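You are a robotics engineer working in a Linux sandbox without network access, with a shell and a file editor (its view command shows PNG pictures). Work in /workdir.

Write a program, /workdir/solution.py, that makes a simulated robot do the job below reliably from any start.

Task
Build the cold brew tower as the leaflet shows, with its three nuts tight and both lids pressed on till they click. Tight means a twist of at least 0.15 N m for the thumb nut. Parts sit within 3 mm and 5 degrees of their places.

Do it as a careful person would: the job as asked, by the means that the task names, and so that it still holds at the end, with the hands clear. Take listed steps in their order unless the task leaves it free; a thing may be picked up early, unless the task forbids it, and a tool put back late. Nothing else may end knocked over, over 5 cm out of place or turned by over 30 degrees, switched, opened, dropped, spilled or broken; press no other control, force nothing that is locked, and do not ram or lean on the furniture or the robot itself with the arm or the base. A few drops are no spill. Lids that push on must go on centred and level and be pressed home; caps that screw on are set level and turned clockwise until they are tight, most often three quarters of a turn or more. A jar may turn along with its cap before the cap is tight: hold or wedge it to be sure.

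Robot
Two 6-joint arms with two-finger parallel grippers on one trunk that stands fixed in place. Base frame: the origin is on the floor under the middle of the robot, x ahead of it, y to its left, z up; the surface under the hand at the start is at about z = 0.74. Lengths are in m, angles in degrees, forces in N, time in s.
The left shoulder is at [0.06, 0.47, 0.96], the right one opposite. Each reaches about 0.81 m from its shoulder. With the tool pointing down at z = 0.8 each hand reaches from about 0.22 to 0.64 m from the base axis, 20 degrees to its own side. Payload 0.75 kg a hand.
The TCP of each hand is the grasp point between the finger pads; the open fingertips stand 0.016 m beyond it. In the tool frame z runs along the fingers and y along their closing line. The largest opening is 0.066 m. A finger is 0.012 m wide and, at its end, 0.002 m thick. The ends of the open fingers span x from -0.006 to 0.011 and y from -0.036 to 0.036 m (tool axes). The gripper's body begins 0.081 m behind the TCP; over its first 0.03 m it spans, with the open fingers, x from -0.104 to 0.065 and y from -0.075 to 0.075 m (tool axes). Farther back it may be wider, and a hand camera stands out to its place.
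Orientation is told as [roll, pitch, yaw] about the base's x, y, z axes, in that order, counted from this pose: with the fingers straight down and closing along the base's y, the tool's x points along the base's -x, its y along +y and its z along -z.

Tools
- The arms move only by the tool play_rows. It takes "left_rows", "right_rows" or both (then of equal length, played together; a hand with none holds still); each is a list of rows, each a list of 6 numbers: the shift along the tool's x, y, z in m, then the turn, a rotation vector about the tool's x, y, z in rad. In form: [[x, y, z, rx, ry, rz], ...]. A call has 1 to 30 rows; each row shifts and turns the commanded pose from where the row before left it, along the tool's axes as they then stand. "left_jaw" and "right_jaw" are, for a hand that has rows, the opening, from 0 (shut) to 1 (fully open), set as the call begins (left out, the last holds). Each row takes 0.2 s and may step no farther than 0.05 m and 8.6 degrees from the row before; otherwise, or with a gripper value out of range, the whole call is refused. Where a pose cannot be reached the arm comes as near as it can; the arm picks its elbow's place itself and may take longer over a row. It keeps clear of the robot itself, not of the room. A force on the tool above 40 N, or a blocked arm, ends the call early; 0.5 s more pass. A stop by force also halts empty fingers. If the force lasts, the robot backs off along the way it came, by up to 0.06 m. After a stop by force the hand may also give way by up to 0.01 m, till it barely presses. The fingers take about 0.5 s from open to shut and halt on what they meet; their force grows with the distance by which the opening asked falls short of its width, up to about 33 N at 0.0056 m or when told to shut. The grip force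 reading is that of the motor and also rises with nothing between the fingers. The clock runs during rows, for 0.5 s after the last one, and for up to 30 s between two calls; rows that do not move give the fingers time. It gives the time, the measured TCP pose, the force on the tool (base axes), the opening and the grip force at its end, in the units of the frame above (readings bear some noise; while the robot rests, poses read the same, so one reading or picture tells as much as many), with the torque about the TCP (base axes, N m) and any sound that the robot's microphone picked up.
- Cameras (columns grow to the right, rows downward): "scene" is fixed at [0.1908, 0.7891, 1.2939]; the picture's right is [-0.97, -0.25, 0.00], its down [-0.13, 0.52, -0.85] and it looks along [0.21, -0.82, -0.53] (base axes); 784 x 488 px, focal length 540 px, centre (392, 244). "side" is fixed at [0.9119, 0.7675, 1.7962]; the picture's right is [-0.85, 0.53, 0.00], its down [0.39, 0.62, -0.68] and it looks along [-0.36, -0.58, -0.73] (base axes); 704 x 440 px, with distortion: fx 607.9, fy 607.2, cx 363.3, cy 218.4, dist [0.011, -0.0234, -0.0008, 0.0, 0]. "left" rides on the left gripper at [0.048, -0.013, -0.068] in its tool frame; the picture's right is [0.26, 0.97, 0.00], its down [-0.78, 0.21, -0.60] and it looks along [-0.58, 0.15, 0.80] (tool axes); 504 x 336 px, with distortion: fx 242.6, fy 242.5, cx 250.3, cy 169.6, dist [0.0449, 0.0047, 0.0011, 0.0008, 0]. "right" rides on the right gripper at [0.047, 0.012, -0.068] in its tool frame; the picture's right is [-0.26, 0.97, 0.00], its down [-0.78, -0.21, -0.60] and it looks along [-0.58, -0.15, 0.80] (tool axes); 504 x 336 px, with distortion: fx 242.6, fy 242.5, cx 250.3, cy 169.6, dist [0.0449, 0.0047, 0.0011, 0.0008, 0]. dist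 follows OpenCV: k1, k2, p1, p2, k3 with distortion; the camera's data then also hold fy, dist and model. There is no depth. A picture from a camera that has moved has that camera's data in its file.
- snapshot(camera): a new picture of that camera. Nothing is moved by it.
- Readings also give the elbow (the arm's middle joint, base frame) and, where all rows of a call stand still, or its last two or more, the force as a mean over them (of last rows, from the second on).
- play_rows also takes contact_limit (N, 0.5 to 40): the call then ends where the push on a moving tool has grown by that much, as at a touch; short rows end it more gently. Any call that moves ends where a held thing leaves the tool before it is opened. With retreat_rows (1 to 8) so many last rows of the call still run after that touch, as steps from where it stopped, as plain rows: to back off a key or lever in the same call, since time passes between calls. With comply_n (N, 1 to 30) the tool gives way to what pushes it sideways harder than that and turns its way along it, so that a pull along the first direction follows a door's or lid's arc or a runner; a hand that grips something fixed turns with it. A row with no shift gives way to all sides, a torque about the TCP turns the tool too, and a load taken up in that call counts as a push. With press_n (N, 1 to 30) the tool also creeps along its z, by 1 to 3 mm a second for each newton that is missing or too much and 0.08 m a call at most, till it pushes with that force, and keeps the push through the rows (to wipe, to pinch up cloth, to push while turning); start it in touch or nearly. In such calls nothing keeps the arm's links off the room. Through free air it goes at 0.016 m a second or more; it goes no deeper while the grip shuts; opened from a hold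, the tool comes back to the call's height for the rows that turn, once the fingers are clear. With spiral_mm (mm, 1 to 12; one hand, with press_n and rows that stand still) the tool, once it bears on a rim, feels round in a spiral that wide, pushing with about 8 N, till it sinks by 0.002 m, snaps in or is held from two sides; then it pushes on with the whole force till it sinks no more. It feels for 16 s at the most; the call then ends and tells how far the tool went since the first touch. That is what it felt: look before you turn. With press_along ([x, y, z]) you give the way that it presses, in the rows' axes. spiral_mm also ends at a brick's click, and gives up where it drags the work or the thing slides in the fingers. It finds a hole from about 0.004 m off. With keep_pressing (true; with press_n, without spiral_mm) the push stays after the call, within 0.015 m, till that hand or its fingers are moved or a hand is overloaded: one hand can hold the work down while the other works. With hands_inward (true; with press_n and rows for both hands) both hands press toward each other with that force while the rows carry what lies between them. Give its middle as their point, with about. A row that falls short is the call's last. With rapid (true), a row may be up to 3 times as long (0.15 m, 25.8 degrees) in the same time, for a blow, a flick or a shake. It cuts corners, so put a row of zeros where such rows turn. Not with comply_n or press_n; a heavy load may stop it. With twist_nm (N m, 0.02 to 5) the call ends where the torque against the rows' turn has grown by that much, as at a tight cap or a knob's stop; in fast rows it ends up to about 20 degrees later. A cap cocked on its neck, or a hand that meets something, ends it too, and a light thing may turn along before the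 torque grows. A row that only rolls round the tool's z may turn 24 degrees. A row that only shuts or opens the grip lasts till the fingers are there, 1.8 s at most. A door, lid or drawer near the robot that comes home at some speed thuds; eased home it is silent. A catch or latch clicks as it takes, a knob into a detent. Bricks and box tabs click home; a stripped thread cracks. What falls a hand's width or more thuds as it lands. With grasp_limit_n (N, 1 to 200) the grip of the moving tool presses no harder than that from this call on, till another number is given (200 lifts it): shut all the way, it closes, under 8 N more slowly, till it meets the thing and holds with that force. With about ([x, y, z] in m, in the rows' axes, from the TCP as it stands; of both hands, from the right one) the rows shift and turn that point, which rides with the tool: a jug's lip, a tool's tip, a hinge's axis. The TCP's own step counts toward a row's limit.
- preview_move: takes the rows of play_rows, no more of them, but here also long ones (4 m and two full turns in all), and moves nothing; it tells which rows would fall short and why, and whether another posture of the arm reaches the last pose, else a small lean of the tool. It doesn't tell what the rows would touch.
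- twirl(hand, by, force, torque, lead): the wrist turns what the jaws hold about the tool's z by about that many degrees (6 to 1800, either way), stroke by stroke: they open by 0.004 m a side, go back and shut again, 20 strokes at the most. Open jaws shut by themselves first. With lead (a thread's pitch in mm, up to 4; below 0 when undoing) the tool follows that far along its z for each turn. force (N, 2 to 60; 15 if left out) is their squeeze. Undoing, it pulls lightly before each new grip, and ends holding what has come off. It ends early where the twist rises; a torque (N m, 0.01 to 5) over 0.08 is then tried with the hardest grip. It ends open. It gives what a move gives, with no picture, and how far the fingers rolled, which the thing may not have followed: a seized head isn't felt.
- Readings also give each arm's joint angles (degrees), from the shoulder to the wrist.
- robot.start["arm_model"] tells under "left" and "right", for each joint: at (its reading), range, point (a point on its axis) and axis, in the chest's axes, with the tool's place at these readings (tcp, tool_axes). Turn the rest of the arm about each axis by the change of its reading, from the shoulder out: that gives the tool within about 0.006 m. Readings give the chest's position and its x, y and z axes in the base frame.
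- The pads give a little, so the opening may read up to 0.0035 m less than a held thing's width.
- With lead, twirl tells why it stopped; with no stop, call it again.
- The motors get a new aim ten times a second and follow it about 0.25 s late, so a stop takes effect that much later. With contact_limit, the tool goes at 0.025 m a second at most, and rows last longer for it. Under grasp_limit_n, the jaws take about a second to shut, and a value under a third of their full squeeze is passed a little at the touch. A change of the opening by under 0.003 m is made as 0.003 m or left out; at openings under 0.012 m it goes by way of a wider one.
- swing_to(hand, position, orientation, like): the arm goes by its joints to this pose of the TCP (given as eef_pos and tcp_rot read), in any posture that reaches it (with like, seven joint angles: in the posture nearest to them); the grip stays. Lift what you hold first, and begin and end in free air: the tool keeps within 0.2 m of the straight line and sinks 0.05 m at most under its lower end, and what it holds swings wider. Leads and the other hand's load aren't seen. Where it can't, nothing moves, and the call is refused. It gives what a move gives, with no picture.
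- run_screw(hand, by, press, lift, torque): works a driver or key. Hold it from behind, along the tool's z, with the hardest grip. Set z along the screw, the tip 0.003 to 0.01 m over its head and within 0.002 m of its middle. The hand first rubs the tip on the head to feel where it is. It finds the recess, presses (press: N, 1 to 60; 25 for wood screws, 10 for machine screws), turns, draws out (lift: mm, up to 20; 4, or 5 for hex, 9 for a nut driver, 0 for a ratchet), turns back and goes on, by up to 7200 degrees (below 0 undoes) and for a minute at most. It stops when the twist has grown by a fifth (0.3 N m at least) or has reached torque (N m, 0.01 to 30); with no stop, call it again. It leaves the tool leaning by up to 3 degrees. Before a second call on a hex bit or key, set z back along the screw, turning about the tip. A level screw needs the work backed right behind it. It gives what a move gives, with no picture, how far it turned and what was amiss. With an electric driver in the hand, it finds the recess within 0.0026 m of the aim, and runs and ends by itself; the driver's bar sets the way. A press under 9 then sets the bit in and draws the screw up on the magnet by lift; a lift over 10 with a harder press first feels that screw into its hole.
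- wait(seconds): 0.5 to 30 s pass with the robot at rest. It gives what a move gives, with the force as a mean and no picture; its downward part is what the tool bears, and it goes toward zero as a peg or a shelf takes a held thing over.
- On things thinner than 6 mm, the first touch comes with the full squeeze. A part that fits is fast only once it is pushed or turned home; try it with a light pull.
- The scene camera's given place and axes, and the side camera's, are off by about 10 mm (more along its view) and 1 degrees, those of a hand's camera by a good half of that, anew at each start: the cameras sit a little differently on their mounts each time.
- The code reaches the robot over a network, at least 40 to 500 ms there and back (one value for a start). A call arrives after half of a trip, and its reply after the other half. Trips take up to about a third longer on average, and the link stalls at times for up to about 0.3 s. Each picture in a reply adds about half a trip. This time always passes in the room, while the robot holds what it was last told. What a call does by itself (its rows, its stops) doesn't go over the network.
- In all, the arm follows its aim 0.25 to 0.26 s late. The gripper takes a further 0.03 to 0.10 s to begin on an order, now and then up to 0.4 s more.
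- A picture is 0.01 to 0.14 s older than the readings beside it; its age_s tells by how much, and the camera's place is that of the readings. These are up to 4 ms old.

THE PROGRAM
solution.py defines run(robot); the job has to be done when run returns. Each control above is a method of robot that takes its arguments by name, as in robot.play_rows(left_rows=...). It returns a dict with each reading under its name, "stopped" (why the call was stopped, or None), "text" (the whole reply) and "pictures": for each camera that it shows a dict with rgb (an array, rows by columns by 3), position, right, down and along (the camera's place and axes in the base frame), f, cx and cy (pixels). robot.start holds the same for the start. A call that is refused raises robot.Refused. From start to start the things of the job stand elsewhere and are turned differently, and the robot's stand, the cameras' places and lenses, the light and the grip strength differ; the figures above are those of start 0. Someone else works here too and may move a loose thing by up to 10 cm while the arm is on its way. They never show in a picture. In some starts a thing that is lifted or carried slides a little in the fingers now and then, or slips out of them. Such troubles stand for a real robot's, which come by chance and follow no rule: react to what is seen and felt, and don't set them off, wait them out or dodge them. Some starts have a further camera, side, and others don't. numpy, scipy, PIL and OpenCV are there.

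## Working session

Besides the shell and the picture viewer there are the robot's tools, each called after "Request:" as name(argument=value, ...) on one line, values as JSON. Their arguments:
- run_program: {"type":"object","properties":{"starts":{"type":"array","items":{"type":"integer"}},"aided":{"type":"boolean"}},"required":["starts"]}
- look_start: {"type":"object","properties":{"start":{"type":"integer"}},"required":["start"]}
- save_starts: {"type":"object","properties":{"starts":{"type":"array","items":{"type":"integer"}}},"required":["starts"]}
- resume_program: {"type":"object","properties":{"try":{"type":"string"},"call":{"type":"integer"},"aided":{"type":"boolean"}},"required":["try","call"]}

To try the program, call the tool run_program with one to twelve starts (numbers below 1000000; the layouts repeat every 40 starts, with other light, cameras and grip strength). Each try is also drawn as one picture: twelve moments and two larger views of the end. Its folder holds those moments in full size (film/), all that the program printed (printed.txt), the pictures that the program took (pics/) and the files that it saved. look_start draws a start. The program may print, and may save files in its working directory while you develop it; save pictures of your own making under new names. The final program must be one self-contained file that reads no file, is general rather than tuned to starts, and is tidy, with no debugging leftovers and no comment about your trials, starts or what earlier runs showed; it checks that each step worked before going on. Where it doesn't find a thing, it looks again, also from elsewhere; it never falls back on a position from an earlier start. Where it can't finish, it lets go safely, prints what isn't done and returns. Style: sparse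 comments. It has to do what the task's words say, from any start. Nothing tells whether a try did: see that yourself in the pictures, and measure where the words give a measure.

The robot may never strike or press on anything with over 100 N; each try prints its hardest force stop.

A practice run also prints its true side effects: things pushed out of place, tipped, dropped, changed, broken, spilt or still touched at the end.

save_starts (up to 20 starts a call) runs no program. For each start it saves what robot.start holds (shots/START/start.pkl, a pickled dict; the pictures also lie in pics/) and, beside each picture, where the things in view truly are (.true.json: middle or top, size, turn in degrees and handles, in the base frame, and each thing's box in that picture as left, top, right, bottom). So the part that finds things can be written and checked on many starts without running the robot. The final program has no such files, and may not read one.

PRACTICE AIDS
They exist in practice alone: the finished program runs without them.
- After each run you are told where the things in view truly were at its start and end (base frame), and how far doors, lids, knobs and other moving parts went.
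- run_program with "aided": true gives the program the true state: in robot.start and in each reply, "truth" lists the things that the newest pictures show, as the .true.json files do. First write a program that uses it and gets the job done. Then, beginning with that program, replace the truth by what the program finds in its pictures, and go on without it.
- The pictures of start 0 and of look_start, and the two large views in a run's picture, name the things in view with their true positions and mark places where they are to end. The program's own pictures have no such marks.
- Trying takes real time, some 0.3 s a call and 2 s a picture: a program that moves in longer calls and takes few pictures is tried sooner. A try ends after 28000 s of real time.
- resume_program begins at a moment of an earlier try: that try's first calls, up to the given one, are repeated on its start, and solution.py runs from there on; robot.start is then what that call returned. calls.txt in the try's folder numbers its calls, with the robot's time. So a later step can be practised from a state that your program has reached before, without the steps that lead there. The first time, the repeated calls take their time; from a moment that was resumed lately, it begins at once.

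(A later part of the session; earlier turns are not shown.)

```bash
cd /workdir; sed -n 1,330p src/k_tower.py
```

```text
# ---------------------------------------------------------------- the tower

Step = collections.namedtuple("Step", "name mate place entry")


def step(name, mate, height, entry, where=(0, 0, 0)):
    """A part's foot ends at a height in its mate's frame; they first meet when it is higher by entry. Both in mm."""
    return Step(name, mate, where + height * MM * UP, entry * MM)


LEAFLET = [step("coaster", "base", 16.3, 4), step("beaker", "coaster", 9.3, 3.7), step("brown lid", "beaker", 52, 8),
           *(step("sleeve", "base", 20, 215, post) for post in POSTS), step("shelf", "base", 115, 120),
           step("cup", "shelf", -12.3, 20.3), step("filter", "cup", 23, 41),
           *(step("sleeve", "base", 123, 112, post) for post in POSTS), step("shelf", "base", 218, 17),
           *(step("nut", "base", 231.5, 3.5, post) for post in POSTS),
           step("tank", "shelf", -8, 16), step("pale lid", "tank", 64, 8), step("needle", "pale lid", -58.3, 74.5)]
IN_TOWER = np.array([2 * MM, 2 * MM, 2 * MM, 2 * DEG, 2 * DEG, DEG])
AS_BUILT = np.array([2 * MM, 2 * MM, MM, 0.15 * DEG, 0.15 * DEG, 1.5 * DEG])
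LOOSELY = np.array([MM, MM, 0.5 * MM, 0, 0, 0])
FINGERTIP = np.array([8.5, 0, 16]) * MM
ROD_TIP = turned([(0, 3, 190, 235)], [(2.3, 235)])
NUT_TRAVEL, OVER_NUT, PITCH, TIGHT = 5.5 * MM, 26 * MM, MM, 0.22
POST_GRIPS = grips(0, 70, 18, 34, 15, range(55, 86, 10)) + grips(0, 190, 18, 34, 15, (70, 80, 90), 0.7)


def touching(arm, tilt, tip):
    """The pose in the tool of a level face that the fingertips touch."""
    return seat_in(arm, Grip(), tilt, tip)


class Builder(Hands):
    """The leaflet's steps."""

    def mate(self, step):
        return [part for part in self.built if part.name == step.mate][-1]

    def target(self, step):
        return self.mate(step).pose @ frame(None, step.place)

    def whole(self):
        base = self.built[0]
        solid = [part.shape.at(carry(inverse(base.seat), part.place)) for part in self.built[1:] if not part.shape.glass]
        return Thing("tower", base.seat, sum(solid, base.shape), self.built)

    def entrance(self, step):
        """A stand-in for what a part meets as it goes in."""
        mate = self.mate(step)
        if step.mate != "base" or step.name == "coaster":
            return Thing(mate.name, mate.seat, covers=[mate])
        tips = [ROD_TIP.at(post) for post in POSTS if step.name == "shelf" or norm((post - step.place)[:2]) < MM]
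        return Thing("rods", mate.seat, sum(tips[1:], tips[0]), [mate])

    def refit_tower(self, views, scale=1):
        """Moves all that is built onto the first arm's views, and each view onto it; tells whether they show it."""
        for view in views:
            view.locate()
        whole, things = self.whole(), self.known()
        others = [view for view in views if view.arm is not views[0].arm]
        undo = remember([*self.built, *views])
        was = whole.seat  #D
        tower = Play(whole, AS_BUILT * [scale, scale, 1, 1, 1, scale], [whole, *self.built])
        plays = [tower, Play(whole, BETWEEN_ARMS, others), *(Play(whole, PER_VIEW, [view]) for view in views)]
        for play, own in zip(plays, ([view for view in views if view not in others], others, *([view] for view in views))):
            seek([play], [whole], own, things)
        found, sought = refine(plays, [whole], views, things)
        say('tower', round(share_of(found, sought), 2), (found / np.maximum(sought, 1))[0], sought[0], (whole.place - was[:3, 3]) * 1000, np.degrees(to_rotvec(whole.seat[:3, :3] @ was[:3, :3].T)), round(np.degrees(lean(whole.seat)), 2), 'arms', plays[1].used[:3] * 2.5); keep('tower', views, [whole], self)  #D
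        if found.sum() < 0.45 * sought.sum():
            undo()
        return found.sum() > 0.45 * sought.sum() - 15

    def confirm_tower(self, views):
        if not (self.refit_tower(views) or self.refit_tower(views, 3)):
            raise Trouble("the tower isn't where it was")

    def find_tower(self):
        base = self.built[0]
        if len(self.built) == 1:
            return self.inspect(base)
        views = []
        for arm in self.arms:
            self.park(arm.partner)
            views += self.watch(arm, base, 1, (45, 60))
        if not any([self.refit_tower(views, scale) for scale in (6, 2, 1)]):
            raise Trouble("the tower isn't where it was")

    def way_to_post(self, arm, grip, poses, post):
        """The mark and the tool's poses of the best way to hold a post while the base goes through some poses."""
        base, start, spaces, options = self.built[0], self.built[0].seat, [], []
        for base.seat in (poses[0], poses[-1]):
            spaces.append(self.space(arm, width=grip.opening, other=len(poses) == 1))
        base.seat = start
        for tilt, swing in itertools.product(grip.tilts, range(-80, 81, 10)):
            places = carry(poses, post[None])[:, 0]
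            tools = frame(turn(2, bearing(places[0] - SHOULDER[arm.hand]) + swing * DEG), places) @ inverse(seat_in(arm, grip, tilt))
            before = tools[0] @ frame(None, -0.04 * UP)
            path = trace(arm.hand, [before, *tools])
            if path is not None:
                ends = (way_down(space, tool, 0.0).mark for space, tool in zip([spaces[0], *spaces], [before, *tools[[0, -1]]]))
                options.append((min(comfort(path), *ends) - abs(swing) / 400, tools))
        return max(options, key=lambda option: option[0], default=(0, None))

    def hold_post(self, arm, grip, tool):
        base = self.built[0]
        tool = inverse(base.seat) @ tool
        arm.jaws(grip.opening)
        self.travel(arm, joints(arm.hand, base.seat @ tool @ frame(None, -0.04 * UP)))
        self.confirm_tower([arm.look()])
        arm.way_out = -0.05 * UP
        arm.line(base.seat @ tool, 0.05)
        arm.settle(base.seat @ tool, 1.2 * MM, 2)
        arm.jaws(0, grip.force)
        say('post', arm.hand, arm.width * 1000)  #D
        if abs(arm.width - grip.width) > 4 * MM:
            raise Trouble("the post wasn't caught")

    def leave_post(self, arm, grip):
        arm.jaws(grip.opening)
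        self.back_out(arm)

    def stand(self):
        """Slides the base to where both arms reach over it, with a rod towards each shoulder."""
        base, lead = self.built[0], np.array([8 * MM, 8 * MM, 9 * DEG])
        for attempt in range(6):
            self.inspect(base)
            spots = [spot for spot in self.free_spots(0.088, self.built)
                     if self.room_at(np.linspace(base.place, spot, 12)[2:], self.built).min() > 0.08] + [base.place]
            spot = min(spots, key=lambda spot: np.abs(spot[:2] - [0.335, -0.02]).sum())
            yaw = wrap(bearing(base.seat[:, 0]), 120 * DEG)
            base.seat = frame(turn(2, yaw), base.place)
            miss = np.r_[(spot - base.place)[:2], -yaw]
            say('stand', base.place * 1000, round(np.degrees(yaw), 1), 'to', spot * 1000)  #D
            if (np.abs(miss) < [0.011, 0.011, 8 * DEG] * np.array(max(1, attempt / 2))).all():
                return
            *beyond, angle = np.clip(miss, -lead, lead) * min(attempt, 0.8)
            self.slide(frame(turn(2, angle), [*spot[:2] + beyond, base.place[2]]))
        raise Trouble("the base doesn't go where it is wanted")

    def slide(self, target):
        """Draws the base along by a rod in each hand, or with one hand if the other can't reach."""
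        base, grip = self.built[0], grips(0, 58, 6, 26, 200, range(45, 76, 10))[0]
        poses = np.concatenate([[base.seat], blend(base.seat, target, 24)])
        plans = {arm: self.way_to_post(arm, grip, poses, post) for arm, post in zip(self.arms, POSTS[1:])}
        say('slide', [round(p[0], 2) for p in plans.values()])  #D
        plans = {arm: tools for arm, (mark, tools) in plans.items() if mark > 0.25}
        if not plans:
            raise Trouble("the base is out of reach")
        for arm, tools in plans.items():
            self.hold_post(arm, grip, base.seat @ inverse(poses[0]) @ tools[0])
        next(iter(plans)).send(*(arm.orders(trace(arm.hand, tools[1:], arm.q)) for arm, tools in plans.items()))
        base.seat = target
        for arm in plans:
            self.leave_post(arm, grip)

    def vantage(self, arm, step, shun):
        """Two postures from which the other arm best sees how this arm's load lies against the tower."""
        load, things = arm.load, self.known()
        near = abs(self.astray_by(load, step)[1] - step.entry) < 0.025
        parts, size = (load, self.entrance(step) if near else self.whole()), 5 + (load.name == "shelf")

        def gain(view):
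            plays = [Play(load, np.repeat([3 * MM, 3 * DEG], 3)), Play(load, BETWEEN_ARMS, [view])]
            slopes = np.vstack([edge_points(part, view, things)[3] @ np.hstack([play.effect(part, view) for play in plays])
                                for part in parts])
            both = 0.2 * slopes.T @ slopes + np.diag(np.repeat([0, 1], 6))
            return (both[:6, :6] - both[:6, 6:] @ np.linalg.solve(both[6:, 6:], both[6:, :6]))[:size, :size]

        arm.partner.open_wide()
        return self.viewpoints(arm.partner, load.place - 0.03 * UP * (not near), 2, (50, 65, 78, 90),
                               (0.15, 0.19, 0.24, 0.3), gain, shun)

    def gauge(self, arm, step, postures=()):
        """Measures the load against the tower, from other postures if need be; gives those that served."""
        shun = []
        for _ in range(3):
            postures = postures or self.vantage(arm, step, shun)
            others = self.views_from(arm.partner, postures)
            if self.relate(arm, step, arm.look(), others):
                return postures
            shun, postures = shun + postures, []
        raise Trouble(f"the {arm.load.name} and the tower can't be made out")

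    def relate(self, arm, step, own, others):
        """Puts the tower where this arm's load would meet it, by views of both; tells whether they show them."""
        load, views, things = arm.load, [own, *others], self.known()
        plays = self.regard(arm, own, others)
        whole, entrance, undo = self.whole(), self.entrance(step), remember(self.built)
        was, foot = whole.seat, load.seat  #D
        tower, local = Play(whole, AS_BUILT * [1.3, 1.3, 2, 1, 1, 1], [whole, entrance, *self.built]), Play(entrance, LOOSELY)
        seek([tower], [whole], others or views, things)
        for play in plays[2:]:
            seek([play], [load, whole], play.members, things, [0.6])
        seek([local], [entrance], views, things, [0.7])
        found, sought = refine([*plays, tower, local], [load, entrance, whole], views, things, [1, 1, 0.3])
        say('gauge', *(f'{f.sum():.0f}/{s.sum():.0f}' for f, s in zip(found, sought)), (found[2] / np.maximum(sought[2], 1)), 'tower', (whole.place - was[:3, 3]) * 1000, np.degrees(to_rotvec(whole.seat[:3, :3] @ was[:3, :3].T)), 'local', local.used[:3], 'foot', (inverse(foot) @ load.seat)[:3, 3] * 1000); keep('gauge', views, [load, self.mate(step)], self)  #D
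        if not plays or share_of(found[2], sought[2]) < 0.4:
            undo()
            return False
        miss = entrance.place - self.mate(step).place
        for part in self.built:
            part.seat = shifted(part.seat, miss)
        return True

    def astray_by(self, part, step):
        """How far a part is beside and above its place, and how much it leans."""
        off = inverse(self.target(step)) @ part.pose
        return norm(off[:2, 3]), off[2, 3], lean(off)

    def snapped(self):
        return any("snap" in arm.heard for arm in self.arms)

    def bring(self, arm, step):
        """Holds the load just over where it enters its mate."""
        load = arm.load
        for _ in range(3):
            way = self.way_in(arm, self.target(step))
            say('bring', round(way.mark, 2), None if way.path is None else np.degrees(way.path[[0, -1]]).round().tolist())  #D
            if way.mark < 0.08:
                break
            self.travel(arm, way.path[0])
            arm.ahead, planned = way.path, way.mark
            if self.astray_by(load, step)[1] > step.entry + 0.035:
                self.gauge(arm, step)
            else:
                self.regard(arm, arm.look())
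            way = self.way_in(arm, self.target(step), way.tool)
            if way.mark > max(0.05, min(0.5 * planned, 0.25)):
                arm.line(shifted(way.tool, max(self.astray_by(load, step)[1], step.entry + 0.012) * UP))
                arm.line(shifted(way.tool, (step.entry + 0.012) * UP))
                return
        raise Awkward(f"no way to bring the {load.name} in")

    def insert(self, arm, step):
        """Feels the held part into its mate; whenever it stands on the rim, it is measured afresh and aimed a little aside."""
        load, watcher, postures = arm.load, arm.partner, []
        shallow, deep = np.maximum(step.entry - np.array([0.007, 0.012]), -1.5 * MM)
        inside = max(step.entry - 4.5 * MM, step.entry / 2)
        self.bring(arm, step)
        for attempt in range(16):
            postures = self.gauge(arm, step, postures if attempt % 3 else [])
            holes = carry(load.seat, POSTS * (load.name == "shelf"))
            way = self.way_in(arm, self.target(step), arm.pose)
            say('off', (load.place - self.target(step)[:3, 3]) * 1000, round(np.degrees(apart(arm.pose, way.tool)[1]), 1), round(way.mark, 2))  #D
            if way.mark < 0.02 or apart(arm.pose, way.tool)[1] > 8 * DEG:
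                self.get_clear(arm)
                self.bring(arm, step)
                postures = []
                continue
            target, stray = self.target(step), np.clip(0.25 * (attempt - 2), 0, 1.2)
            aside = frame(turn(2, 0.6 * stray * np.sin(1.9 * attempt) * DEG), stray * MM * heading(2.4 * attempt))
            tool = target @ aside @ inverse(target) @ way.tool
            if apart(arm.pose, tool)[1] > 2 * DEG:
                arm.line(shifted(tool, (step.entry + 0.008) * UP), 0.04)
            arm.settle(shifted(tool, (step.entry + 0.004) * UP), 0.5 * MM, 6, holes)
            was = load.place - self.target(step)[:3, 3]  #D
            arm.line(shifted(tool, shallow * UP), 0.025)
            if deep < shallow and self.astray_by(load, step)[1] < inside + 1.2 * MM:
                arm.line(shifted(tool, deep * UP), 0.025)
            say('probed', was * 1000, (load.place - self.target(step)[:3, 3] - step.entry * UP) * 1000, arm.force)  #D
            if self.astray_by(load, step)[1] < inside + 2 * MM:
                self.gauge(arm, step, sorted(postures, key=lambda q: np.abs(q - watcher.q).max()))
            beside, above, slant = self.astray_by(load, step)
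            say('in?', np.array([beside * 1000, (above - step.entry) * 1000, np.degrees(slant)]))  #D
            if beside < 4 * MM and above + min(load.shape.radius, 0.055) * max(slant - DEG, 0) < inside or self.snapped():
                return
            arm.line(shifted(tool, (step.entry + 0.01) * UP), 0.04)
        raise Awkward(f"the {step.name} doesn't go in")

    def lower(self, arm, step):
        """Lowers the load in stages, and eases it where it sticks."""
        load = arm.load
        for _ in range(4):
            goal = aligned(arm.pose, load, self.target(step))
            for height in spaced(max(self.astray_by(load, step)[1], -MM), -1.5 * MM, 0.04)[1:]:
                arm.line(shifted(goal, height * UP), 0.04)
                say('lower', round(height * 1000), (load.place - self.target(step)[:3, 3] - height * UP) * 1000, arm.force)  #D
                if self.astray_by(load, step)[1] > height + 7 * MM:
                    break
            if self.astray_by(load, step)[1] < 6 * MM or self.snapped():
                return
            arm.line(shifted(arm.pose, 3 * MM * UP), 0.025)
            self.gauge(arm, step)
        raise Trouble(f"the {step.name} sticks on its way down")

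    def hangs(self, part, step, views):
        """Looks for a part all along its way in; tells whether it is there."""
        guesses = []
        for height in spaced(0.006, step.entry + 0.006, 0.009):
            part.seat = shifted(self.target(step), height * UP)
            guesses.append((likeness(part, views, self.things, IN_TOWER * [1, 1, 2, 1.5, 1.5, 1]), part.seat))
        score, seat = max(guesses, key=lambda guess: guess[0])
        part.seat = seat if score > 0.7 else self.target(step)
        say('hangs', round(score, 2), (seat[:3, 3] - self.target(step)[:3, 3]) * 1000, np.degrees(lean(seat)))  #D
        return score > 0.7

    def sits(self, arm, part, step, play=3 * MM):
        """Looks whether a part that was let go is in its place."""
        slants, views = (20, 40, 55) if part.name == "filter" else (45, 60, 75), []
        part.seat, part.astray = self.target(step), False
        for watcher, count in ((arm.partner, 1), (arm, 1), (arm, 2)):
            views += self.watch(watcher, part, count, slants)
            if watcher is arm:
                self.confirm_tower(views)
                part.seat = self.target(step)
                score = likeness(part, views, self.things, IN_TOWER)
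                beside, above, slant = self.astray_by(part, step)
                off = inverse(self.target(step)) @ part.pose; say('CHECK', part.name, round(score, 2), off[:3, 3] * 1000, np.degrees(off[:2, 2])); keep('check', views, [part, self.mate(step)], self)  #D
                if score > 0.55 and beside < (3.3 if step.name == "coaster" else 4.5) * MM and above < play and slant < 3 * DEG:
                    shift = (part.place - self.target(step)[:3, 3]) * [1, 1, 0]
                    part.seat = shifted(self.target(step), shift * min(1, 1.5 * MM / (beside + 1e-9)))
                    return True
        if self.snapped():
            part.seat = self.target(step)
            return True
        part.astray = score < 0.55 and not self.hangs(part, step, views)
        return False

    def placed(self, step):
        """The part of a step, if it already sits in its place."""
        for part in self.loose(step.name):
            if not part.holder and self.astray_by(part, step)[0] < 0.012 and self.sits(self.nearest_arm(part.place), part, step):
                return part

    def add(self, step):
        part = self.placed(step)
        if not part:
            arm = self.fetch(step.name, self.target(step))
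            part = arm.load
            self.insert(arm, step)
```

```bash
cd /workdir; sed -n 331,620p src/k_tower.py
```

```text
            self.lower(arm, step)
            self.let_go(arm, self.start_thread(arm, part) if step.name == "nut" else ())
            if not self.sits(arm, part, step):
                raise Trouble(f"the {part.name} isn't in its place")
        self.built.append(part)

    def pushes(self, step):
        """The ways to push the coaster home between two rods: mark, arm, direction from the base, first and last pose."""
        base = self.built[0]
        for arm, tilt, gap in itertools.product(self.arms, np.radians([45, 52]), np.radians([60, 180, 300])):
            seat = touching(arm, tilt, np.array([-2, 0, 16]) * MM) @ frame(None, [0.025, 0, -0.014])
            end = frame(turn(2, gap + np.pi), step.place) @ inverse(seat)
            start, space = shifted(end, 0.063 * heading(gap)), self.space(arm, self.loose("coaster"), width=0.016, other=False)
            mark = min(way_down(space, base.pose @ end, 0).mark, way_down(space, base.pose @ start, 0.07).mark)
            yield mark, arm, heading(gap), start, end

    def push(self, arm, start, end):
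        base = self.built[0]
        self.park(arm.partner)
        arm.jaws(0.016)
        self.travel(arm, joints(arm.hand, shifted(base.pose @ start, 0.05 * UP)))
        self.confirm_tower([arm.look()])
        arm.line(base.pose @ start)
        arm.settle(base.pose @ start, 0.8 * MM, 3)
        arm.way_out = (inverse(end) @ start)[:3, 3]
        arm.line(base.pose @ end, 0.025)
        self.back_out(arm)
        arm.line(shifted(arm.pose, 0.05 * UP))

    def lay_coaster(self, step):
        """The open hand doesn't pass between the rods, so the coaster is set on the plate and pushed into its recess."""
        if not any(part.holder or self.in_tower(part.place) for part in self.loose("coaster")):
            self.stand()
        for part in self.loose("coaster"):
            if part.astray:
                self.search(part)
        coaster = next((part for part in self.loose("coaster") if not part.holder and self.in_tower(part.place)), None)
        if not coaster:
            side = max(self.pushes(step), key=lambda push: push[0] + 0.3 * (push[1] is self.right))[2]
            beside = Step("coaster", "base", 0.048 * side + 0.02 * UP, 0)
            arm = self.fetch("coaster", self.target(beside))
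            coaster = arm.load
            self.bring(arm, beside)
            self.gauge(arm, beside)
            tool = aligned(arm.pose, coaster, self.target(beside))
            arm.settle(shifted(tool, 0.005 * UP), MM, 3, PAD)
            arm.line(tool, 0.025)
            self.let_go(arm)
        off = carry(inverse(self.target(step)), coaster.place)
        _, arm, _, start, end = max(self.pushes(step), key=lambda push: (
            round(push[2] @ off, 6), push[0] + 0.3 * (push[1] is self.right and push[0] > 0.25)))
        self.push(arm, start, end)
        if not self.sits(arm, coaster, step):
            raise Trouble("the coaster isn't in its place")
        self.built.append(coaster)

    def press(self, step):
        """Presses a lid home with the fingertips, harder and harder till it snaps."""
        lid, ways = self.built[-1], []
        top = frame(None, lid.shape.height * UP)
        for arm, tilt in itertools.product(self.arms, np.radians([0, 9, 11, 13, 20, 30, 45, 60])):
            space = self.space(arm, [lid], width=0.022, other=False)
            way = best_way(space, lid.pose @ top, touching(arm, tilt, FINGERTIP), self.rise_over((lid.pose @ top)[:3, 3]))
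            ways.append((min(way.mark, 0.5) + 0.5 * np.cos(tilt) + 0.05 * way.mark, way, arm))
        _, way, arm = max(ways, key=lambda entry: entry[0])
        say('press', arm.hand, round(way.mark, 2), round(np.degrees(lean(way.tool @ frame(DOWN)))))  #D
        if way.mark < 0.05:
            raise Trouble(f"no way to press the {lid.name}")
        tool = inverse(lid.pose) @ way.tool
        self.park(arm.partner)
        arm.jaws(0.022)
        self.travel(arm, way.path[0])
        self.confirm_tower([arm.look()])
        tool = lid.pose @ tool
        arm.line(shifted(tool, (arm.pose[2, 3] - tool[2, 3]) * UP))
        arm.line(shifted(tool, 0.008 * UP))
        arm.settle(shifted(tool, 0.005 * UP), 0.8 * MM, 4)
        for force in range(3, 37, 3):
            arm.bear(shifted(tool, -MM * UP), FINGERTIP + arm.fingers, force)
            say('force', force, (carry(arm.pose, FINGERTIP) - carry(tool, FINGERTIP)) * 1000, arm.force, arm.heard)  #D
            if self.snapped() or norm(arm.force) > 34:
                break
        arm.line(shifted(tool, 0.01 * UP), 0.03)
        self.get_clear(arm)

    def close(self, step):
        self.add(step)
        try:
            if not self.snapped():
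                self.press(step)
        finally:
            lid = self.built.pop()
        if not self.snapped():
            raise Trouble(f"the {lid.name} doesn't snap on")
        self.built.append(lid)

    def swing_round(self, arm, tool, axis, way, space, most):
        """The joints' path as far as the tool can go round an upright axis, one way or the other."""
        path, back = [joints(arm.hand, tool, arm.q if arm.load else None)], shifted(tool, -axis)
        while path[0] is not None and 5 * len(path) <= most:
            q = joints(arm.hand, shifted(frame(turn(2, way * 5 * DEG * len(path))) @ back, axis), path[-1])
            if q is None or comfort(q[None]) < 0.4 or len(path) % 3 == 0 and space.clearance(q) < 0.008:
                break
            path.append(q)
        return path

    def start_thread(self, arm, nut):
        """Turns a nut that was just set on; gives the way back."""
        space = self.space(arm, self.built, load=False)
        tool = shifted(aligned(arm.pose, nut, frame(None, nut.place)), -1.5 * MM * UP)
        path = self.swing_round(arm, tool, nut.place, -1, space, 45)
        say('start thread', 5 * len(path) - 5)  #D
        arm.follow(path, 0.12)
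        return path[::-1]

    def stroke_for(self, arm, nut):
        """The worth of an arm's best stroke on a nut, and its tool's poses, as seen from the nut."""
        options, space = [(0, None)], self.space(arm, self.built, width=0.04, other=False)
        for tilt in np.radians([0, 4, 8, 12, 16, 22, 30, 40]):
            tool = frame(turn(2, bearing(nut.place - SHOULDER[arm.hand]))) @ inverse(seat_in(arm, GRIPS["nut"][0], tilt))
            back, on = (5 * len(self.swing_round(arm, shifted(tool, nut.place), nut.place, way, space, 105)) - 10 for way in (1, -1))
            angles = np.radians(np.arange(back, -on - 1, -5))
            stroke = frame(turn(2, angles), np.outer(angles - back * DEG, UP) * PITCH / (2 * np.pi)) @ tool
            if min(back, on) >= 0 and len(stroke) >= 8 and way_down(space, shifted(stroke[len(stroke) // 2], nut.place), OVER_NUT).mark > 0.15:
                options.append(((back + on) / (1 + 2 * tilt), stroke))
        return max(options, key=lambda option: option[0])

    def plan_screwing(self, nut):
        """The arm that turns a nut and its stroke, and the grip and pose with which the other holds another post."""
        base, plans = self.built[0], []
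        posts = [post for post in POSTS if norm((carry(base.seat, post) - nut.place)[:2]) > 0.02]
        for arm in self.arms:
            worth, stroke = self.stroke_for(arm, nut)
            arm.ahead = trace(arm.hand, shifted(stroke[::3], nut.place)) if worth else []
            for grip, post in itertools.product(POST_GRIPS, posts) if worth else ():
                mark, tools = self.way_to_post(arm.partner, grip, base.seat[None], post)
                if mark > 0.12:
                    plans.append((worth * min(0.3 + mark, 1) * grip.worth, arm, stroke, grip, tools[0]))
                    say('  hold', arm.hand, round(worth), 5 * len(stroke), round(grip.height, 2), round(mark, 2)) if not REC else 0  #D
            arm.ahead = []
        if not plans:
            raise Trouble("no way to turn the nut and hold the tower")
        return max(plans, key=lambda plan: plan[0])[1:]

    def twist(self, arm, nut, stroke):
        """One stroke with the hardest grip; tells whether it was ended by the nut's resistance."""
        arm.settle(shifted(stroke[0], nut.place), 1.2 * MM, 1, PAD)
        arm.jaws(0)
        if abs(arm.width - GRIPS["nut"][0].width) > 4 * MM:
            raise Trouble("the nut wasn't caught")
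        stopped = False
        try:
            arm.follow(trace(arm.hand, shifted(stroke, nut.place - 0.5 * MM * UP), arm.q), rest=0, twist_nm=TIGHT)
        except Halted as halt:
            stopped = "torque" in str(halt)
            if "force" in str(halt) and not stopped:
                raise
        say('turn', round(np.degrees(apart(arm.pose, stroke[0])[1])), 'of', 5 * len(stroke) - 5, stopped, 'h', round((nut.place[2] - self.built[0].place[2]) * 1000, 1), 'tz', round(-arm.torque @ arm.pose[:3, 2], 3), round(arm.width * 1000, 1), arm.force, arm.heard)  #D
        arm.jaws(0.04)
        return stopped

    def keep_track(self, nut, view, slack):
        """Measures a nut on its rod; the tower is taken to have moved only as far as the slack doesn't explain."""
        was = nut.seat
        if fit(nut, [view], self.things, np.repeat([2 * MM, 0], 3))[0] < 0.4:
            nut.seat = was
            raise Trouble("the nut can't be made out")
        aside = (nut.place - was[:3, 3]) * [1, 1, 0]
        say('nut seen', aside * 1000)  #D
        nut.seat = shifted(nut.seat, -aside)
        for part in self.built:
            part.seat = shifted(part.seat, aside * max(0, 1 - slack / (norm(aside) + 1e-9)))

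    def screw(self, step):
        """Turns a nut down in strokes, while the other hand holds a post, till it resists twice running."""
        nut, stops = self.built[-1], 0
        for arm in self.arms:
            self.park(arm)
        arm, stroke, grip, hold = self.plan_screwing(nut)
        helper, middle = arm.partner, len(stroke) // 2

        def swing_to(index):
            here = np.argmin([apart(arm.pose, pose)[1] for pose in stroke])
            arm.follow(trace(arm.hand, shifted(stroke[spaced(here, index, 1).round().astype(int)], nut.place), arm.q))

        say('screw', arm.hand, round(np.degrees(lean(stroke[0] @ frame(DOWN)))), 5 * len(stroke), 'hold', grip.height)  #D
        self.hold_post(helper, grip, hold)
        arm.jaws(0.04)
        self.travel(arm, joints(arm.hand, shifted(stroke[middle], nut.place + OVER_NUT * UP)))
        self.keep_track(nut, arm.look(), 0.0)
        arm.line(shifted(stroke[middle], nut.place), 0.04)
        for _ in range(2 + 9 * 72 // len(stroke)):
            swing_to(0)
            self.keep_track(nut, arm.look(), 2 * MM)
            stops = (stops + 1) * self.twist(arm, nut, stroke)
            if stops == 2:
                break
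        swing_to(middle)
        self.get_clear(arm)
        self.leave_post(helper, grip)
        self.find_tower()
        if not self.sits(arm, nut, step._replace(place=step.place - NUT_TRAVEL * UP), 2 * MM) or stops < 2:
            raise Trouble("the nut doesn't get tight")

    def recover(self, keep=False):
        """Frees the hands, and empties them unless they may keep what they hold."""
        self.unseen = []
        for arm in self.arms:
            arm.ahead, arm.bias = [], np.zeros(6)
            if not arm.load and arm.width < 0.03:
                arm.jaws(arm.width + 0.016)
        empty = [arm for arm in self.arms if not arm.load]
        for arm in 2 * empty:
            self.back_out(arm)
            if self.space(arm).clearance(arm.q) < 0.012:
                self.get_clear(arm)
            with contextlib.suppress(NoWay):
                self.park(arm)
        for arm in self.arms:
            if arm.load:
                self.get_clear(arm)
        for arm in empty:
            self.park(arm)
        for arm in self.arms:
            if arm.load and not keep:
                self.set_down(arm, self.places_for(arm.load))

    def persist(self, action, *arguments):
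        """Does something, and after a mishap sets things right and does it again."""
        trouble = None
        for attempt in range(8):
            try:
                if attempt:
                    self.recover(attempt % 3 and not isinstance(trouble, Awkward))
                    if self.built:
                        self.find_tower()
                return action(*arguments)
            except Exception as error:
                say('TROUBLE', repr(error) if isinstance(error, Trouble) else _tb.format_exc())  #D
                trouble = error
        raise Trouble(trouble)

    def carry_out(self, step):
        for arm in self.arms:
            arm.heard = ""
        self.persist({"coaster": self.lay_coaster, "brown lid": self.close, "pale lid": self.close}.get(step.name, self.add), step)
        if step.name == "nut":
            self.persist(self.screw, step)

    def finish(self):
        for _ in range(3):
            try:
                self.recover()
                for arm in self.arms:
                    self.park(arm)
                return
            except Exception as error:
                print(f"While clearing the hands: {error}")


def run(robot):
    builder, steps = Builder(robot), list(LEAFLET)
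    try:
        builder.wake()
        builder.persist(builder.calibrate)
        builder.persist(builder.prepare)
        while steps:
            checkpoint(builder, str(len(LEAFLET) - len(steps))); say('=====', steps[0].name)  #D
            builder.carry_out(steps[0])
            steps.pop(0)
        print("The tower is built.")
    except Exception as error:
        print(f"Stopped: {error}. Not done: {', '.join(step.name for step in steps)}.")
    builder.finish()
```

```bash
cd /workdir; cat dev/lg.sh; sed -n 150,210p runs/029_start77/say.txt | cut -c1-230
```

```text
#!/bin/sh
# lg.sh RUN START from to [width]
sed 's/np.float64//g; s/array//g' /workdir/runs/0$1_start$2/say.txt | awk -v a=$3 -v b=$4 '/^\[/{n=substr($1,2)+0} {if (n>=a && n<=b) print}' | sed -E 's/^\[([0-9]+) [0-9]+ [0-9]+\]/\1/; s/  +/ /g' | cut -c1-${5:-150}
[547 1083 1313] viewpoints 80 doubt 0.161 best 0.16
[553 1094 1328] in hand 1 [1.05] 1.05 [80. 87. 83.] pad [ 0.1   0.17 -0.48] foot [ 0.1  -0.02 -0.48] [ 0.05  0.09 -0.13] 17.1 arms [-0.33 -1.09  1.92]
[553 1094 1328] gauge 237/250 49/65 154/218 [0.79 0.65 0.74] tower [-0.69  0.81  1.91] [-0.01  0.    0.22] local [-0.05 -0.02  0.13] foot [ 0.    0.01 -0.02]
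[553 1094 1328] off [  1.13  -0.91 225.49] 0.2 0.88
[560 1103 1339] probed [  0.29  -0.22 218.98] [ -0.55  -0.59 -12.23] [  1.5 -10.3   1.8]
[566 1110 1348] in hand 1 [1.04] 1.04 [74. 79. 86.] pad [-0.02  0.02  0.42] foot [-0.29 -0.32  0.45] [-0.3   0.33 -0.39] 17.1 arms [-0.27 -1.32  2.63]
[566 1110 1348] gauge 221/240 18/19 131/185 [0.77 0.78 0.59] tower [-0.05 -0.08  0.35] [-0.    0.   -0.01] local [-0.05  0.04  0.  ] foot [0.05 0.05 0.01]
[566 1110 1348] in? [  1.31 -11.95   0.38]
[567 1113 1352] lower 169 [0.5  0.05 0.25] [ 0.5 -0.6  2. ]
[568 1115 1356] lower 135 [-0.13  0.15  0.3 ] [ 0.3 -1.3  2.6]
[569 1117 1361] lower 101 [-1.14  0.07  1.15] [ 0.7 -0.4  2.6]
[570 1119 1365] lower 67 [-1.76 -0.26  0.51] [ 0.1 -0.7  1.6]
[571 1121 1368] lower 33 [-1.1  -0.23  1.05] [ 0.8 -0.4  2.8]
[572 1123 1373] lower -2 [-1.32 -0.49  1.14] [ 0.9 -1.   2. ]
[580 1136 1387] tower 0.71 [0.68 0.74] [617. 639.] [ 1.2  -0.68 -1.19] [ 0.02 -0.04 -0.28] 0.31 arms [0.77 0.01 0.24]
[580 1136 1387] CHECK sleeve 1.12 [-0.62 -0.42  0.54] [0.07 0.13]
[580 1136 1387] CHECKPOINT 6
[580 1136 1387] ===== shelf
[586 1154 1403] inspect shelf 0.89 [ 0.16 -0.42 -1.28] [364.75 107.03 758.86]
[586 1154 1419] plan shelf left 0.56 (0.042, 35, 0.004, array([-35.,  44.,  88., -47.,  50., 109.]))
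[590 1168 1429] last look 0.73 117.0 0.88 [ 0.87 -0.66  1.12]
[594 1174 1434] reach [ 1.27 -0.5   0.76] [-5.3  2.4  2.2]
[595 1175 1434] reach [0.01 1.49 0.34] [ 5.3 -3.8 -3.1]
[596 1176 1438] reach [0.08 0.93 1.26] [-4.   2.6  1.9]
[598 1178 1443] grip 52.5 [ 1.12 -1.62  0.39]
[600 1181 1448] in hand 1 [0.99] 1.03 [105.] pad [-0.52 -0.75  1.7 ] foot [-0.69 -0.56  0.79] [-0.97 -4.78  0.39] 51.6 arms [0. 0. 0.]
[600 1181 1448] bring -0.3 [[-72.0, 37.0, 50.0, 30.0, 85.0, -77.0], [-72.0, 42.0, 67.0, 33.0, 66.0, -89.0]]
[600 1181 1448] TROUBLE Awkward('no way to bring the shelf in')
[606 1198 1474] in hand 1 [0.96] 0.99 [110. 192.] pad [0.65 0.07 0.2 ] foot [ 0.88 -0.26 -0.42] [-0.42 -0.62  0.89] 51.6 arms [ 0.99 -4.7   0.44]
[611 1207 1484] set down shelf [365.6  104.82 759.98]
[618 1228 1499] tower 0.76 [0.78 0.74] [616. 619.] [-1.53 -0.27 -0.64] [-0.02  0.01  0.1 ] 0.3 arms [0.24 1.18 2.04]
[618 1228 1500] tower 0.76 [0.77 0.74] [616. 619.] [ 0.13 -0.04 -0.42] [-0.02  0.01 -0.01] 0.3 arms [0.33 1.17 1.7 ]
[618 1228 1501] tower 0.76 [0.78 0.74] [616. 619.] [ 0.05 -0.02 -0.26] [-0.01  0.   -0.01] 0.3 arms [0.37 1.15 1.5 ]
[623 1243 1513] inspect shelf 1.01 [ 0.89  2.93 -0.62] [366.49 107.75 759.36]
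[623 1243 1520] plan shelf left 0.56 (0.042, 35, 0.004, array([-42.,  63.,  48., -27.,  92., 132.]))
[628 1264 1534] last look 0.77 123.0 0.8 [ 0.4  -0.48  0.22]
[633 1270 1538] reach [ 0.47 -1.21  1.38] [-4.   3.7  1.4]
[634 1271 1539] reach [-1.09  0.94 -1.29] [-0.1  0.2  1.2]
[635 1272 1540] reach [ 0.63 -0.73 -0.3 ] [ 0.7 -0.7 -0.5]
[636 1274 1543] grip 52.8 [ 0.33 -0.72  0.39]
[638 1276 1548] in hand 1 [1.01] 1.06 [104.] pad [1.01 0.85 1.8 ] foot [0.99 0.75 0.85] [-0.91 -5.79  0.6 ] 51.6 arms [0. 0. 0.]
[638 1276 1548] bring -0.33 [[-71.0, 37.0, 50.0, 28.0, 85.0, -77.0], [-71.0, 42.0, 67.0, 31.0, 66.0, -88.0]]
[638 1276 1548] TROUBLE Awkward('no way to bring the shelf in')
[644 1295 1573] in hand 1 [0.96] 0.98 [ 95. 194.] pad [-0.2  -0.31  0.12] foot [-0.18 -0.32 -0.71] [-0.77 -5.23  0.62] 51.3 arms [3.65 2.33 0.31]
[649 1304 1584] set down shelf [366.04 104.95 759.98]
[656 1326 1601] tower 0.8 [0.8  0.79] [613. 581.] [-0.37 -0.22  0.21] [ 0.03  0.01 -0.18] 0.28 arms [-0.81 -0.22  1.25]
[656 1326 1602] tower 0.8 [0.8  0.79] [613. 581.] [-0.02  0.    0.12] [0.02 0.01 0.  ] 0.28 arms [-0.82 -0.22  1.34]
[656 1326 1602] tower 0.8 [0.8  0.79] [613. 581.] [-0.02  0.    0.07] [0.01 0.   0.  ] 0.27 arms [-0.82 -0.21  1.4 ]
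[661 1340 1613] inspect shelf 0.92 [ 1.8   0.54 -1.19] [367.84 105.5  758.79]
[661 1340 1622] plan shelf left 0.57 (0.042, 35, 0.004, array([-42.,  64.,  46., -27.,  93., 132.]))
[665 1351 1631] last look 0.74 119.0 0.91 [ 1.08 -0.76  1.37]
[667 1354 1633] reach [ 0.12 -0.1   1.14] [-5.9  5.1  1.4]
[668 1356 1636] grip 52.2 [ 0.24 -0.53  1.22]
[670 1359 1640] in hand 1 [0.99] 1.02 [103.] pad [-1.03  0.26  1.42] foot [-1.38  0.23  0.98] [-0.08 -2.46  0.77] 51.6 arms [0. 0. 0.]
[670 1359 1640] bring 0.11 [[-73.0, 38.0, 50.0, 32.0, 85.0, -79.0], [-73.0, 43.0, 67.0, 35.0, 67.0, -91.0]]
[673 1370 1655] in hand 1 [0.96] 0.98 [102.] pad [-0.24 -0.45  0.24] foot [ 0.06 -0.41  0.19] [-0.09 -2.96 -0.31] 51.6 arms [0. 0. 0.]
[673 1370 1655] bring -0.32 [[-72.0, 38.0, 48.0, 29.0, 86.0, -77.0], [-72.0, 43.0, 66.0, 32.0, 67.0, -88.0]]
[673 1370 1655] TROUBLE Awkward('no way to bring the shelf in')
[678 1383 1671] in hand 1 [0.96] 0.98 [104. 216.] pad [ 0.61  0.52 -0.59] foot [ 0.49  0.53 -0.99] [-0.38 -0.43  0.42] 51.6 arms [-3.66  1.95  0.04]
[683 1392 1680] set down shelf [365.99 105.88 759.98]
[691 1415 1698] tower 0.79 [0.79 0.78] [650. 499.] [ 0.09  0.21 -0.2 ] [0.   0.02 0.04] 0.25 arms [-0.63 -0.06  0.56]
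```

```bash
cd /workdir; sed -n 160,260p runs/029_start78/say.txt | cut -c1-200
```

```text
[525 1136 1339] lower 135 [ 0.33 -0.05 -0.25] [-0.6 -0.9  2.3]
[526 1138 1342] lower 101 [0.26 0.43 0.2 ] [-0.3 -0.9  1.6]
[527 1140 1345] lower 67 [ 0.62  0.33 -0.25] [ 0.3 -1.3  1.9]
[528 1143 1347] lower 33 [ 0.07  0.27 -0.42] [-0.7  0.   2.1]
[529 1145 1351] lower -2 [ 0.6  -0.21  0.16] [-4.   9.4  3.8]
[537 1159 1367] tower 0.7 [0.71 0.7 ] [613. 586.] [-0.6  -0.32 -0.27] [ 0.09 -0.01  0.16] 0.21 arms [-1.2  -0.13  0.67]
[537 1159 1367] CHECK sleeve 1.26 [ 1.05 -1.44  1.71] [0.18 0.11]
[537 1159 1367] CHECKPOINT 6
[537 1159 1367] ===== shelf
[545 1182 1385] inspect shelf 0.6 [-3.07 -0.49 -0.7 ] [396.73 146.38 751.96]
[560 1205 1417] stock 0.16 doubt ['shelf'] wanted [] found [('shelf', [400.0, 147.0, 753.0])]
[564 1219 1429] inspect shelf 1.05 [-0.5  -0.73  0.44] [399.05 146.39 753.38]
[564 1219 1437] plan shelf left 0.52 (-0.042, 35, 0.004, array([-28.,  39.,  99., -42.,  58., 130.]))
[568 1232 1449] last look 0.65 113.0 0.97 [-0.49  0.27  0.07]
[572 1238 1453] reach [ 0.64 -1.13  0.01] [-4.2  1.8  2.2]
[573 1239 1454] reach [-1.81  0.56 -1.13] [ 5.3 -1.9 -4.9]
[574 1240 1455] reach [ 0.79 -0.99  1.14] [-0.3 -0.5 -1.8]
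[576 1243 1459] grip 51.8 [-2.6   1.09 -1.53]
[578 1246 1465] in hand 1 [0.97] 1.01 [114.] pad [-0.68  1.58 -0.94] foot [-1.33  0.9  -1.77] [ 1.37 -3.06  0.19] 51.2 arms [0. 0. 0.]
[578 1246 1465] bring -0.08 [[-51.0, 45.0, 38.0, -32.0, 92.0, 80.0], [-51.0, 48.0, 58.0, -34.0, 72.0, 93.0]]
[578 1246 1465] TROUBLE Awkward('no way to bring the shelf in')
[586 1271 1498] in hand 1 [1.04] 1.07 [111. 218.] pad [-0.13  0.26 -0.11] foot [-0.2   0.17 -0.07] [ 0.01 -0.31  0.13] 51.2 arms [ 0.59 -1.03 -0.51]
[591 1282 1508] set down shelf [398.41 145.66 753.45]
[599 1308 1529] tower 0.84 [0.85 0.83] [639. 523.] [ 1.56  0.25 -0.5 ] [-0.03 -0.06 -0.13] 0.16 arms [ 0.94  0.89 -0.74]
[599 1308 1529] tower 0.84 [0.84 0.83] [638. 523.] [ 0.1  0.  -0.3] [-0.01 -0.05 -0.  ] 0.12 arms [ 1.03  0.9  -0.96]
[599 1308 1530] tower 0.84 [0.84 0.83] [638. 523.] [ 0.03  0.01 -0.16] [-0.01 -0.04  0.  ] 0.09 arms [ 1.06  0.9  -1.08]
[606 1326 1544] inspect shelf 0.89 [-0.45 -0.22 -0.08] [397.97 145.45 753.37]
[606 1326 1552] plan shelf left 0.55 (0.042, 35, 0.004, array([ -57.,   51.,   74.,   23.,   83., -146.]))
[610 1339 1561] last look 0.65 95.0 0.79 [ 0.86  0.92 -0.18]
[612 1343 1563] reach [ 0.3  -0.86  0.39] [-3.2  5.5  1.9]
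[613 1344 1566] grip 51.5 [ 0.73 -1.28  0.31]
[615 1347 1571] in hand 1 [1.01] 1.04 [98.] pad [ 0.57  1.63 -0.99] foot [ 0.66  1.84 -1.08] [ 0.14 -0.51  0.4 ] 51.5 arms [0. 0. 0.]
[615 1347 1571] bring 0.5 [[-70.0, 41.0, 46.0, 33.0, 84.0, -76.0], [-70.0, 46.0, 63.0, 36.0, 66.0, -89.0]]
[618 1355 1581] in hand 1 [0.99] 1.01 [99.] pad [-0.25 -0.   -0.02] foot [-0.31 -0.31 -0.35] [-0.64  0.05 -0.1 ] 51.5 arms [0. 0. 0.]
[620 1359 1588] viewpoints 69 doubt 0.111 best 0.111
[626 1371 1606] in hand 1 [1.02] 1.0 [ 98. 229. 214.] pad [0.11 0.38 0.23] foot [-0.05  0.04  0.41] [-0.09  0.04 -0.59] 51.5 arms [ 0.88 -0.16 -1.03]
[626 1371 1606] gauge 483/540 88/109 78/99 [0.   0.83 0.72] tower [-1.13 -0.1   1.17] [-0.   -0.01  0.1 ] local [-0.   -0.04  0.07] foot [ 0.   -0.04 -0.09]
[626 1371 1606] off [  2.53   0.57 137.37] 1.1 0.47
[634 1383 1620] probed [ -0.7    0.16 123.31] [ -0.45  -0.07 -11.89] [-1.7  2.9  0.3]
[640 1391 1632] in hand 1 [0.95] 0.93 [ 81. 128. 191.] pad [-0.06  0.09  0.08] foot [-0.1  -0.02  0.09] [-0.01 -0.7  -0.06] 51.5 arms [ 0.82 -0.4  -0.82]
[640 1391 1632] gauge 339/399 62/94 57/90 [0.36 0.56 0.81] tower [0.19 0.77 0.28] [ 0.01  0.02 -0.17] local [-0.27  0.36 -0.1 ] foot [ 0.03 -0.04  0.06]
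[640 1391 1632] in? [  1.1  -12.49   0.62]
[641 1395 1636] lower 71 [ 0.13  0.55 -0.29] [-3.   4.5  0.4]
[642 1397 1639] lower 35 [-0.32 -0.54  2.08] [-0.1 -1.8  1.4]
[643 1399 1645] lower -2 [ 0.36 -1.51 15.76] [-5.7  5.1 13.3]
[644 1401 1651] viewpoints 52 doubt 0.084 best 0.084
[651 1414 1686] in hand 1 [1.03] 0.99 [ 75. 198. 196.] pad [ 0.05  0.03 -0.06] foot [-0.   -0.1  -0.04] [-0.07 -0.07 -0.17] 51.2 arms [ 1.28 -0.38 -1.02]
[651 1414 1686] gauge 435/471 161/203 656/875 [0.9  0.71 0.76] tower [-0.76 -0.32 -0.18] [-0.05  0.02  0.2 ] local [-0.01 -0.08  0.46] foot [ 0.38  0.24 -0.11]
[652 1418 1695] lower -2 [ 0.79 -1.33 16.05] [-7.9 15.1 10.9]
[653 1419 1701] viewpoints 54 doubt 0.093 best 0.09
[659 1428 1727] in hand 1 [1.02] 0.98 [ 71. 192. 193.] pad [-0.31  0.01  0.23] foot [-0.37 -0.14  0.21] [-0.16  0.17 -0.2 ] 51.2 arms [ 1.44 -0.1  -0.76]
[659 1428 1728] gauge 402/455 169/225 589/789 [0.88 0.75 0.71] tower [ 0.16 -0.06  0.15] [-0.03  0.03  0.04] local [-0.02 -0.01  0.23] foot [ 0.47 -0.24 -0.33]
[660 1432 1738] lower -2 [ 0.88 -0.85 15.78] [-4.8  5.  13. ]
[661 1434 1746] viewpoints 54 doubt 0.095 best 0.086
[668 1445 1781] in hand 1 [1.03] 1.03 [ 72. 204. 197.] pad [-0.34  0.1   0.27] foot [-0.41 -0.12  0.2 ] [-0.28  0.22 -0.25] 51.2 arms [ 1.5  -0.6  -0.89]
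[668 1445 1781] gauge 433/476 186/245 595/766 [0.93 0.76 0.77] tower [ 0.53 -0.11 -0.43] [-0.02  0.03  0.2 ] local [ 0.01 -0.03  0.08] foot [ 0.14 -0.43 -0.28]
[669 1448 1791] lower -2 [ 1.24 -1.19 15.68] [-4.3  5.3 15.8]
[670 1450 1800] viewpoints 55 doubt 0.088 best 0.088
[676 1461 1833] in hand 1 [1.03] 1.0 [ 72. 202. 181.] pad [-0.12  0.19  0.18] foot [-0.09  0.2  -0.01] [-0.24  0.25  0.13] 51.2 arms [ 1.38 -1.18 -1.1 ]
[676 1461 1833] gauge 416/459 158/205 703/929 [0.91 0.78 0.72] tower [ 0.04 -0.52 -0.26] [-0.02  0.02  0.17] local [-0.02 -0.11  0.5 ] foot [ 0.23  0.31 -0.01]
[676 1461 1833] TROUBLE Trouble('the shelf sticks on its way down')
[685 1487 1885] tower 0.82 [0.78 0.83] [ 98. 581.] [ 0.11 -1.09  0.26] [ 0.04 -0.02  0.1 ] 0.2 arms [-0.12  0.63  0.12]
[685 1487 1885] tower 0.82 [0.79 0.83] [ 98. 581.] [0.04 0.07 0.14] [ 0.04 -0.02 -0.  ] 0.17 arms [-0.1   0.69  0.23]
[685 1487 1886] tower 0.82 [0.79 0.83] [ 98. 581.] [0.03 0.06 0.08] [ 0.03 -0.02 -0.  ] 0.14 arms [-0.07  0.74  0.28]
[685 1487 1886] bring 0.22 [[-70.0, 41.0, 44.0, 32.0, 85.0, -75.0], [-70.0, 45.0, 62.0, 35.0, 67.0, -88.0]]
[687 1494 1897] in hand 1 [0.95] 0.97 [97.] pad [-0.28  0.22  0.35] foot [-0.29  0.06  0.03] [-0.52  0.16  0.05] 51.2 arms [0. 0. 0.]
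[689 1498 1904] viewpoints 68 doubt 0.123 best 0.123
[696 1510 1921] in hand 1 [1.01] 0.95 [ 98. 231. 209.] pad [0.01 0.16 0.09] foot [-0.04  0.05  0.1 ] [-0.09  0.02 -0.14] 51.2 arms [ 0.84 -0.16 -0.99]
[696 1510 1921] gauge 482/538 90/115 84/106 [0.   0.82 0.76] tower [-0.12 -0.26 -0.44] [-0.01  0.01 -0.06] local [ 0.01 -0.02 -0.03] foot [-0.    0.   -0.04]
[696 1510 1921] off [  0.15   0.12 131.82] 0.4 0.22
[704 1522 1938] probed [ -0.18   0.01 121.42] [  0.37  -0.45 -11.46] [ 0.5 -2.5  0.7]
[710 1530 1951] in hand 1 [1.] 0.97 [ 83. 160. 200.] pad [0.05 0.06 0.01] foot [-0.03 -0.1   0.1 ] [-0.01 -0.28 -0.24] 51.2 arms [ 0.68 -0.49 -0.73]
[710 1530 1951] gauge 393/444 62/88 59/83 [0.71 0.62 0.78] tower [ 0.41  1.14 -0.01] [-0.01 -0.   -0.44] local [ 0.03  0.06 -0.05] foot [0.   0.04 0.06]
[710 1530 1951] in? [  1.3  -12.39   0.15]
[711 1534 1956] lower 71 [-0.07 -0.84  2.43] [-0.2 -1.6  1.3]
[712 1536 1959] lower 35 [-0.42 -0.52  1.99] [-0.9 -0.9  0.7]
[713 1538 1967] lower -2 [ 0.28 -0.91 16.51] [-4.3  2.  14.7]
[714 1540 1973] viewpoints 50 doubt 0.093 best 0.093
[721 1551 2002] in hand 1 [1.04] 0.97 [ 75. 195. 180.] pad [-0.02 -0.09 -0.11] foot [-0.01 -0.03 -0.01] [ 0.17  0.02 -0.01] 51.2 arms [ 1.33 -0.44 -0.66]
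[721 1551 2003] gauge 405/444 162/207 662/895 [0.91 0.67 0.78] tower [-0.98 -0.35  0.07] [-0.03  0.02  0.39] local [-0.14 -0.11  0.27] foot [ 0.43  0.16 -0.12]
[722 1555 2013] lower -2 [ 0.9  -1.69 16.58] [-10.8  17.5  12.2]
[723 1557 2020] viewpoints 54 doubt 0.091 best 0.089
[729 1566 2050] in hand 1 [1.02] 1.01 [ 69. 203. 192.] pad [-0.38 -0.08  0.2 ] foot [-0.41 -0.18  0.16] [-0.15  0.22 -0.12] 51.2 arms [ 1.47 -0.67 -0.83]
[729 1566 2050] gauge 416/466 169/223 548/721 [0.84 0.76 0.74] tower [ 0.77  0.18 -0.22] [-0.01  0.03  0.2 ] local [ 0.15 -0.38  0.31] foot [ 0.25 -0.42 -0.35]
[730 1570 2059] lower -2 [ 0.72 -0.87 16.38] [-5.   3.4 12.4]
[731 1571 2066] viewpoints 54 doubt 0.09 best 0.09
[738 1584 2103] in hand 1 [1.02] 0.99 [ 75. 180. 189.] pad [-0.31  0.37  0.4 ] foot [-0.27  0.42  0.28] [-0.11  0.21  0.15] 51.2 arms [ 1.35 -0.67 -0.86]
[738 1584 2103] gauge 407/445 145/208 708/967 [0.95 0.69 0.75] tower [-0.07 -0.1  -0.46] [-0.04 -0.    0.27] local [ 0.02 -0.    0.5 ] foot [ 0.11 -0.34 -0.21]
[739 1587 2113] lower -2 [ 1.14 -1.39 16.26] [-5.6  4.5 13.7]
[740 1589 2121] viewpoints 52 doubt 0.086 best 0.086
[746 1599 2153] in hand 1 [1.04] 1.01 [ 71. 201. 182.] pad [-0.15  0.22  0.15] foot [-0.11  0.33  0.18] [0.1  0.16 0.09] 51.2 arms [ 1.49 -0.62 -0.83]
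[746 1599 2153] gauge 420/456 152/204 685/909 [0.89 0.77 0.73] tower [-0.24 -0.2  -0.17] [-0.03  0.01 -0.11] local [-0.02 -0.03  0.61] foot [ 0.16  0.05 -0.15]
[746 1599 2153] TROUBLE Trouble('the shelf sticks on its way down')
[754 1625 2198] in hand 1 [1.05] 1.01 [ 99. 126.] pad [0.1  0.27 0.27] foot [0.18 0.39 0.05] [-0.13 -0.25  0.37] 51.2 arms [ 0.99 -0.37 -0.45]
[759 1636 2208] set down shelf [399.47 146.37 753.45]
[767 1660 2229] tower 0.8 [0.82 0.77] [655. 585.] [ 1.36 -1.75 -0.4 ] [-0.   -0.05 -0.09] 0.24 arms [ 1.    0.88 -0.41]
[767 1660 2229] tower 0.8 [0.82 0.77] [655. 585.] [ 0.06 -0.02 -0.23] [-0.   -0.04 -0.  ] 0.22 arms [ 1.06  0.87 -0.59]
[767 1660 2230] tower 0.8 [0.82 0.77] [655. 585.] [ 0.04 -0.   -0.14] [-0.   -0.03  0.01] 0.21 arms [ 1.07  0.84 -0.68]
[772 1677 2242] inspect shelf 0.92 [1.   1.15 0.38] [400.47 147.52 753.82]
[772 1677 2246] plan shelf left 0.54 (-0.042, 35, 0.004, array([ -54.,   57.,   61.,   32.,   80., -126.]))
[777 1694 2258] last look 0.71 122.0 0.93 [-1.34  0.44 -0.26]
```

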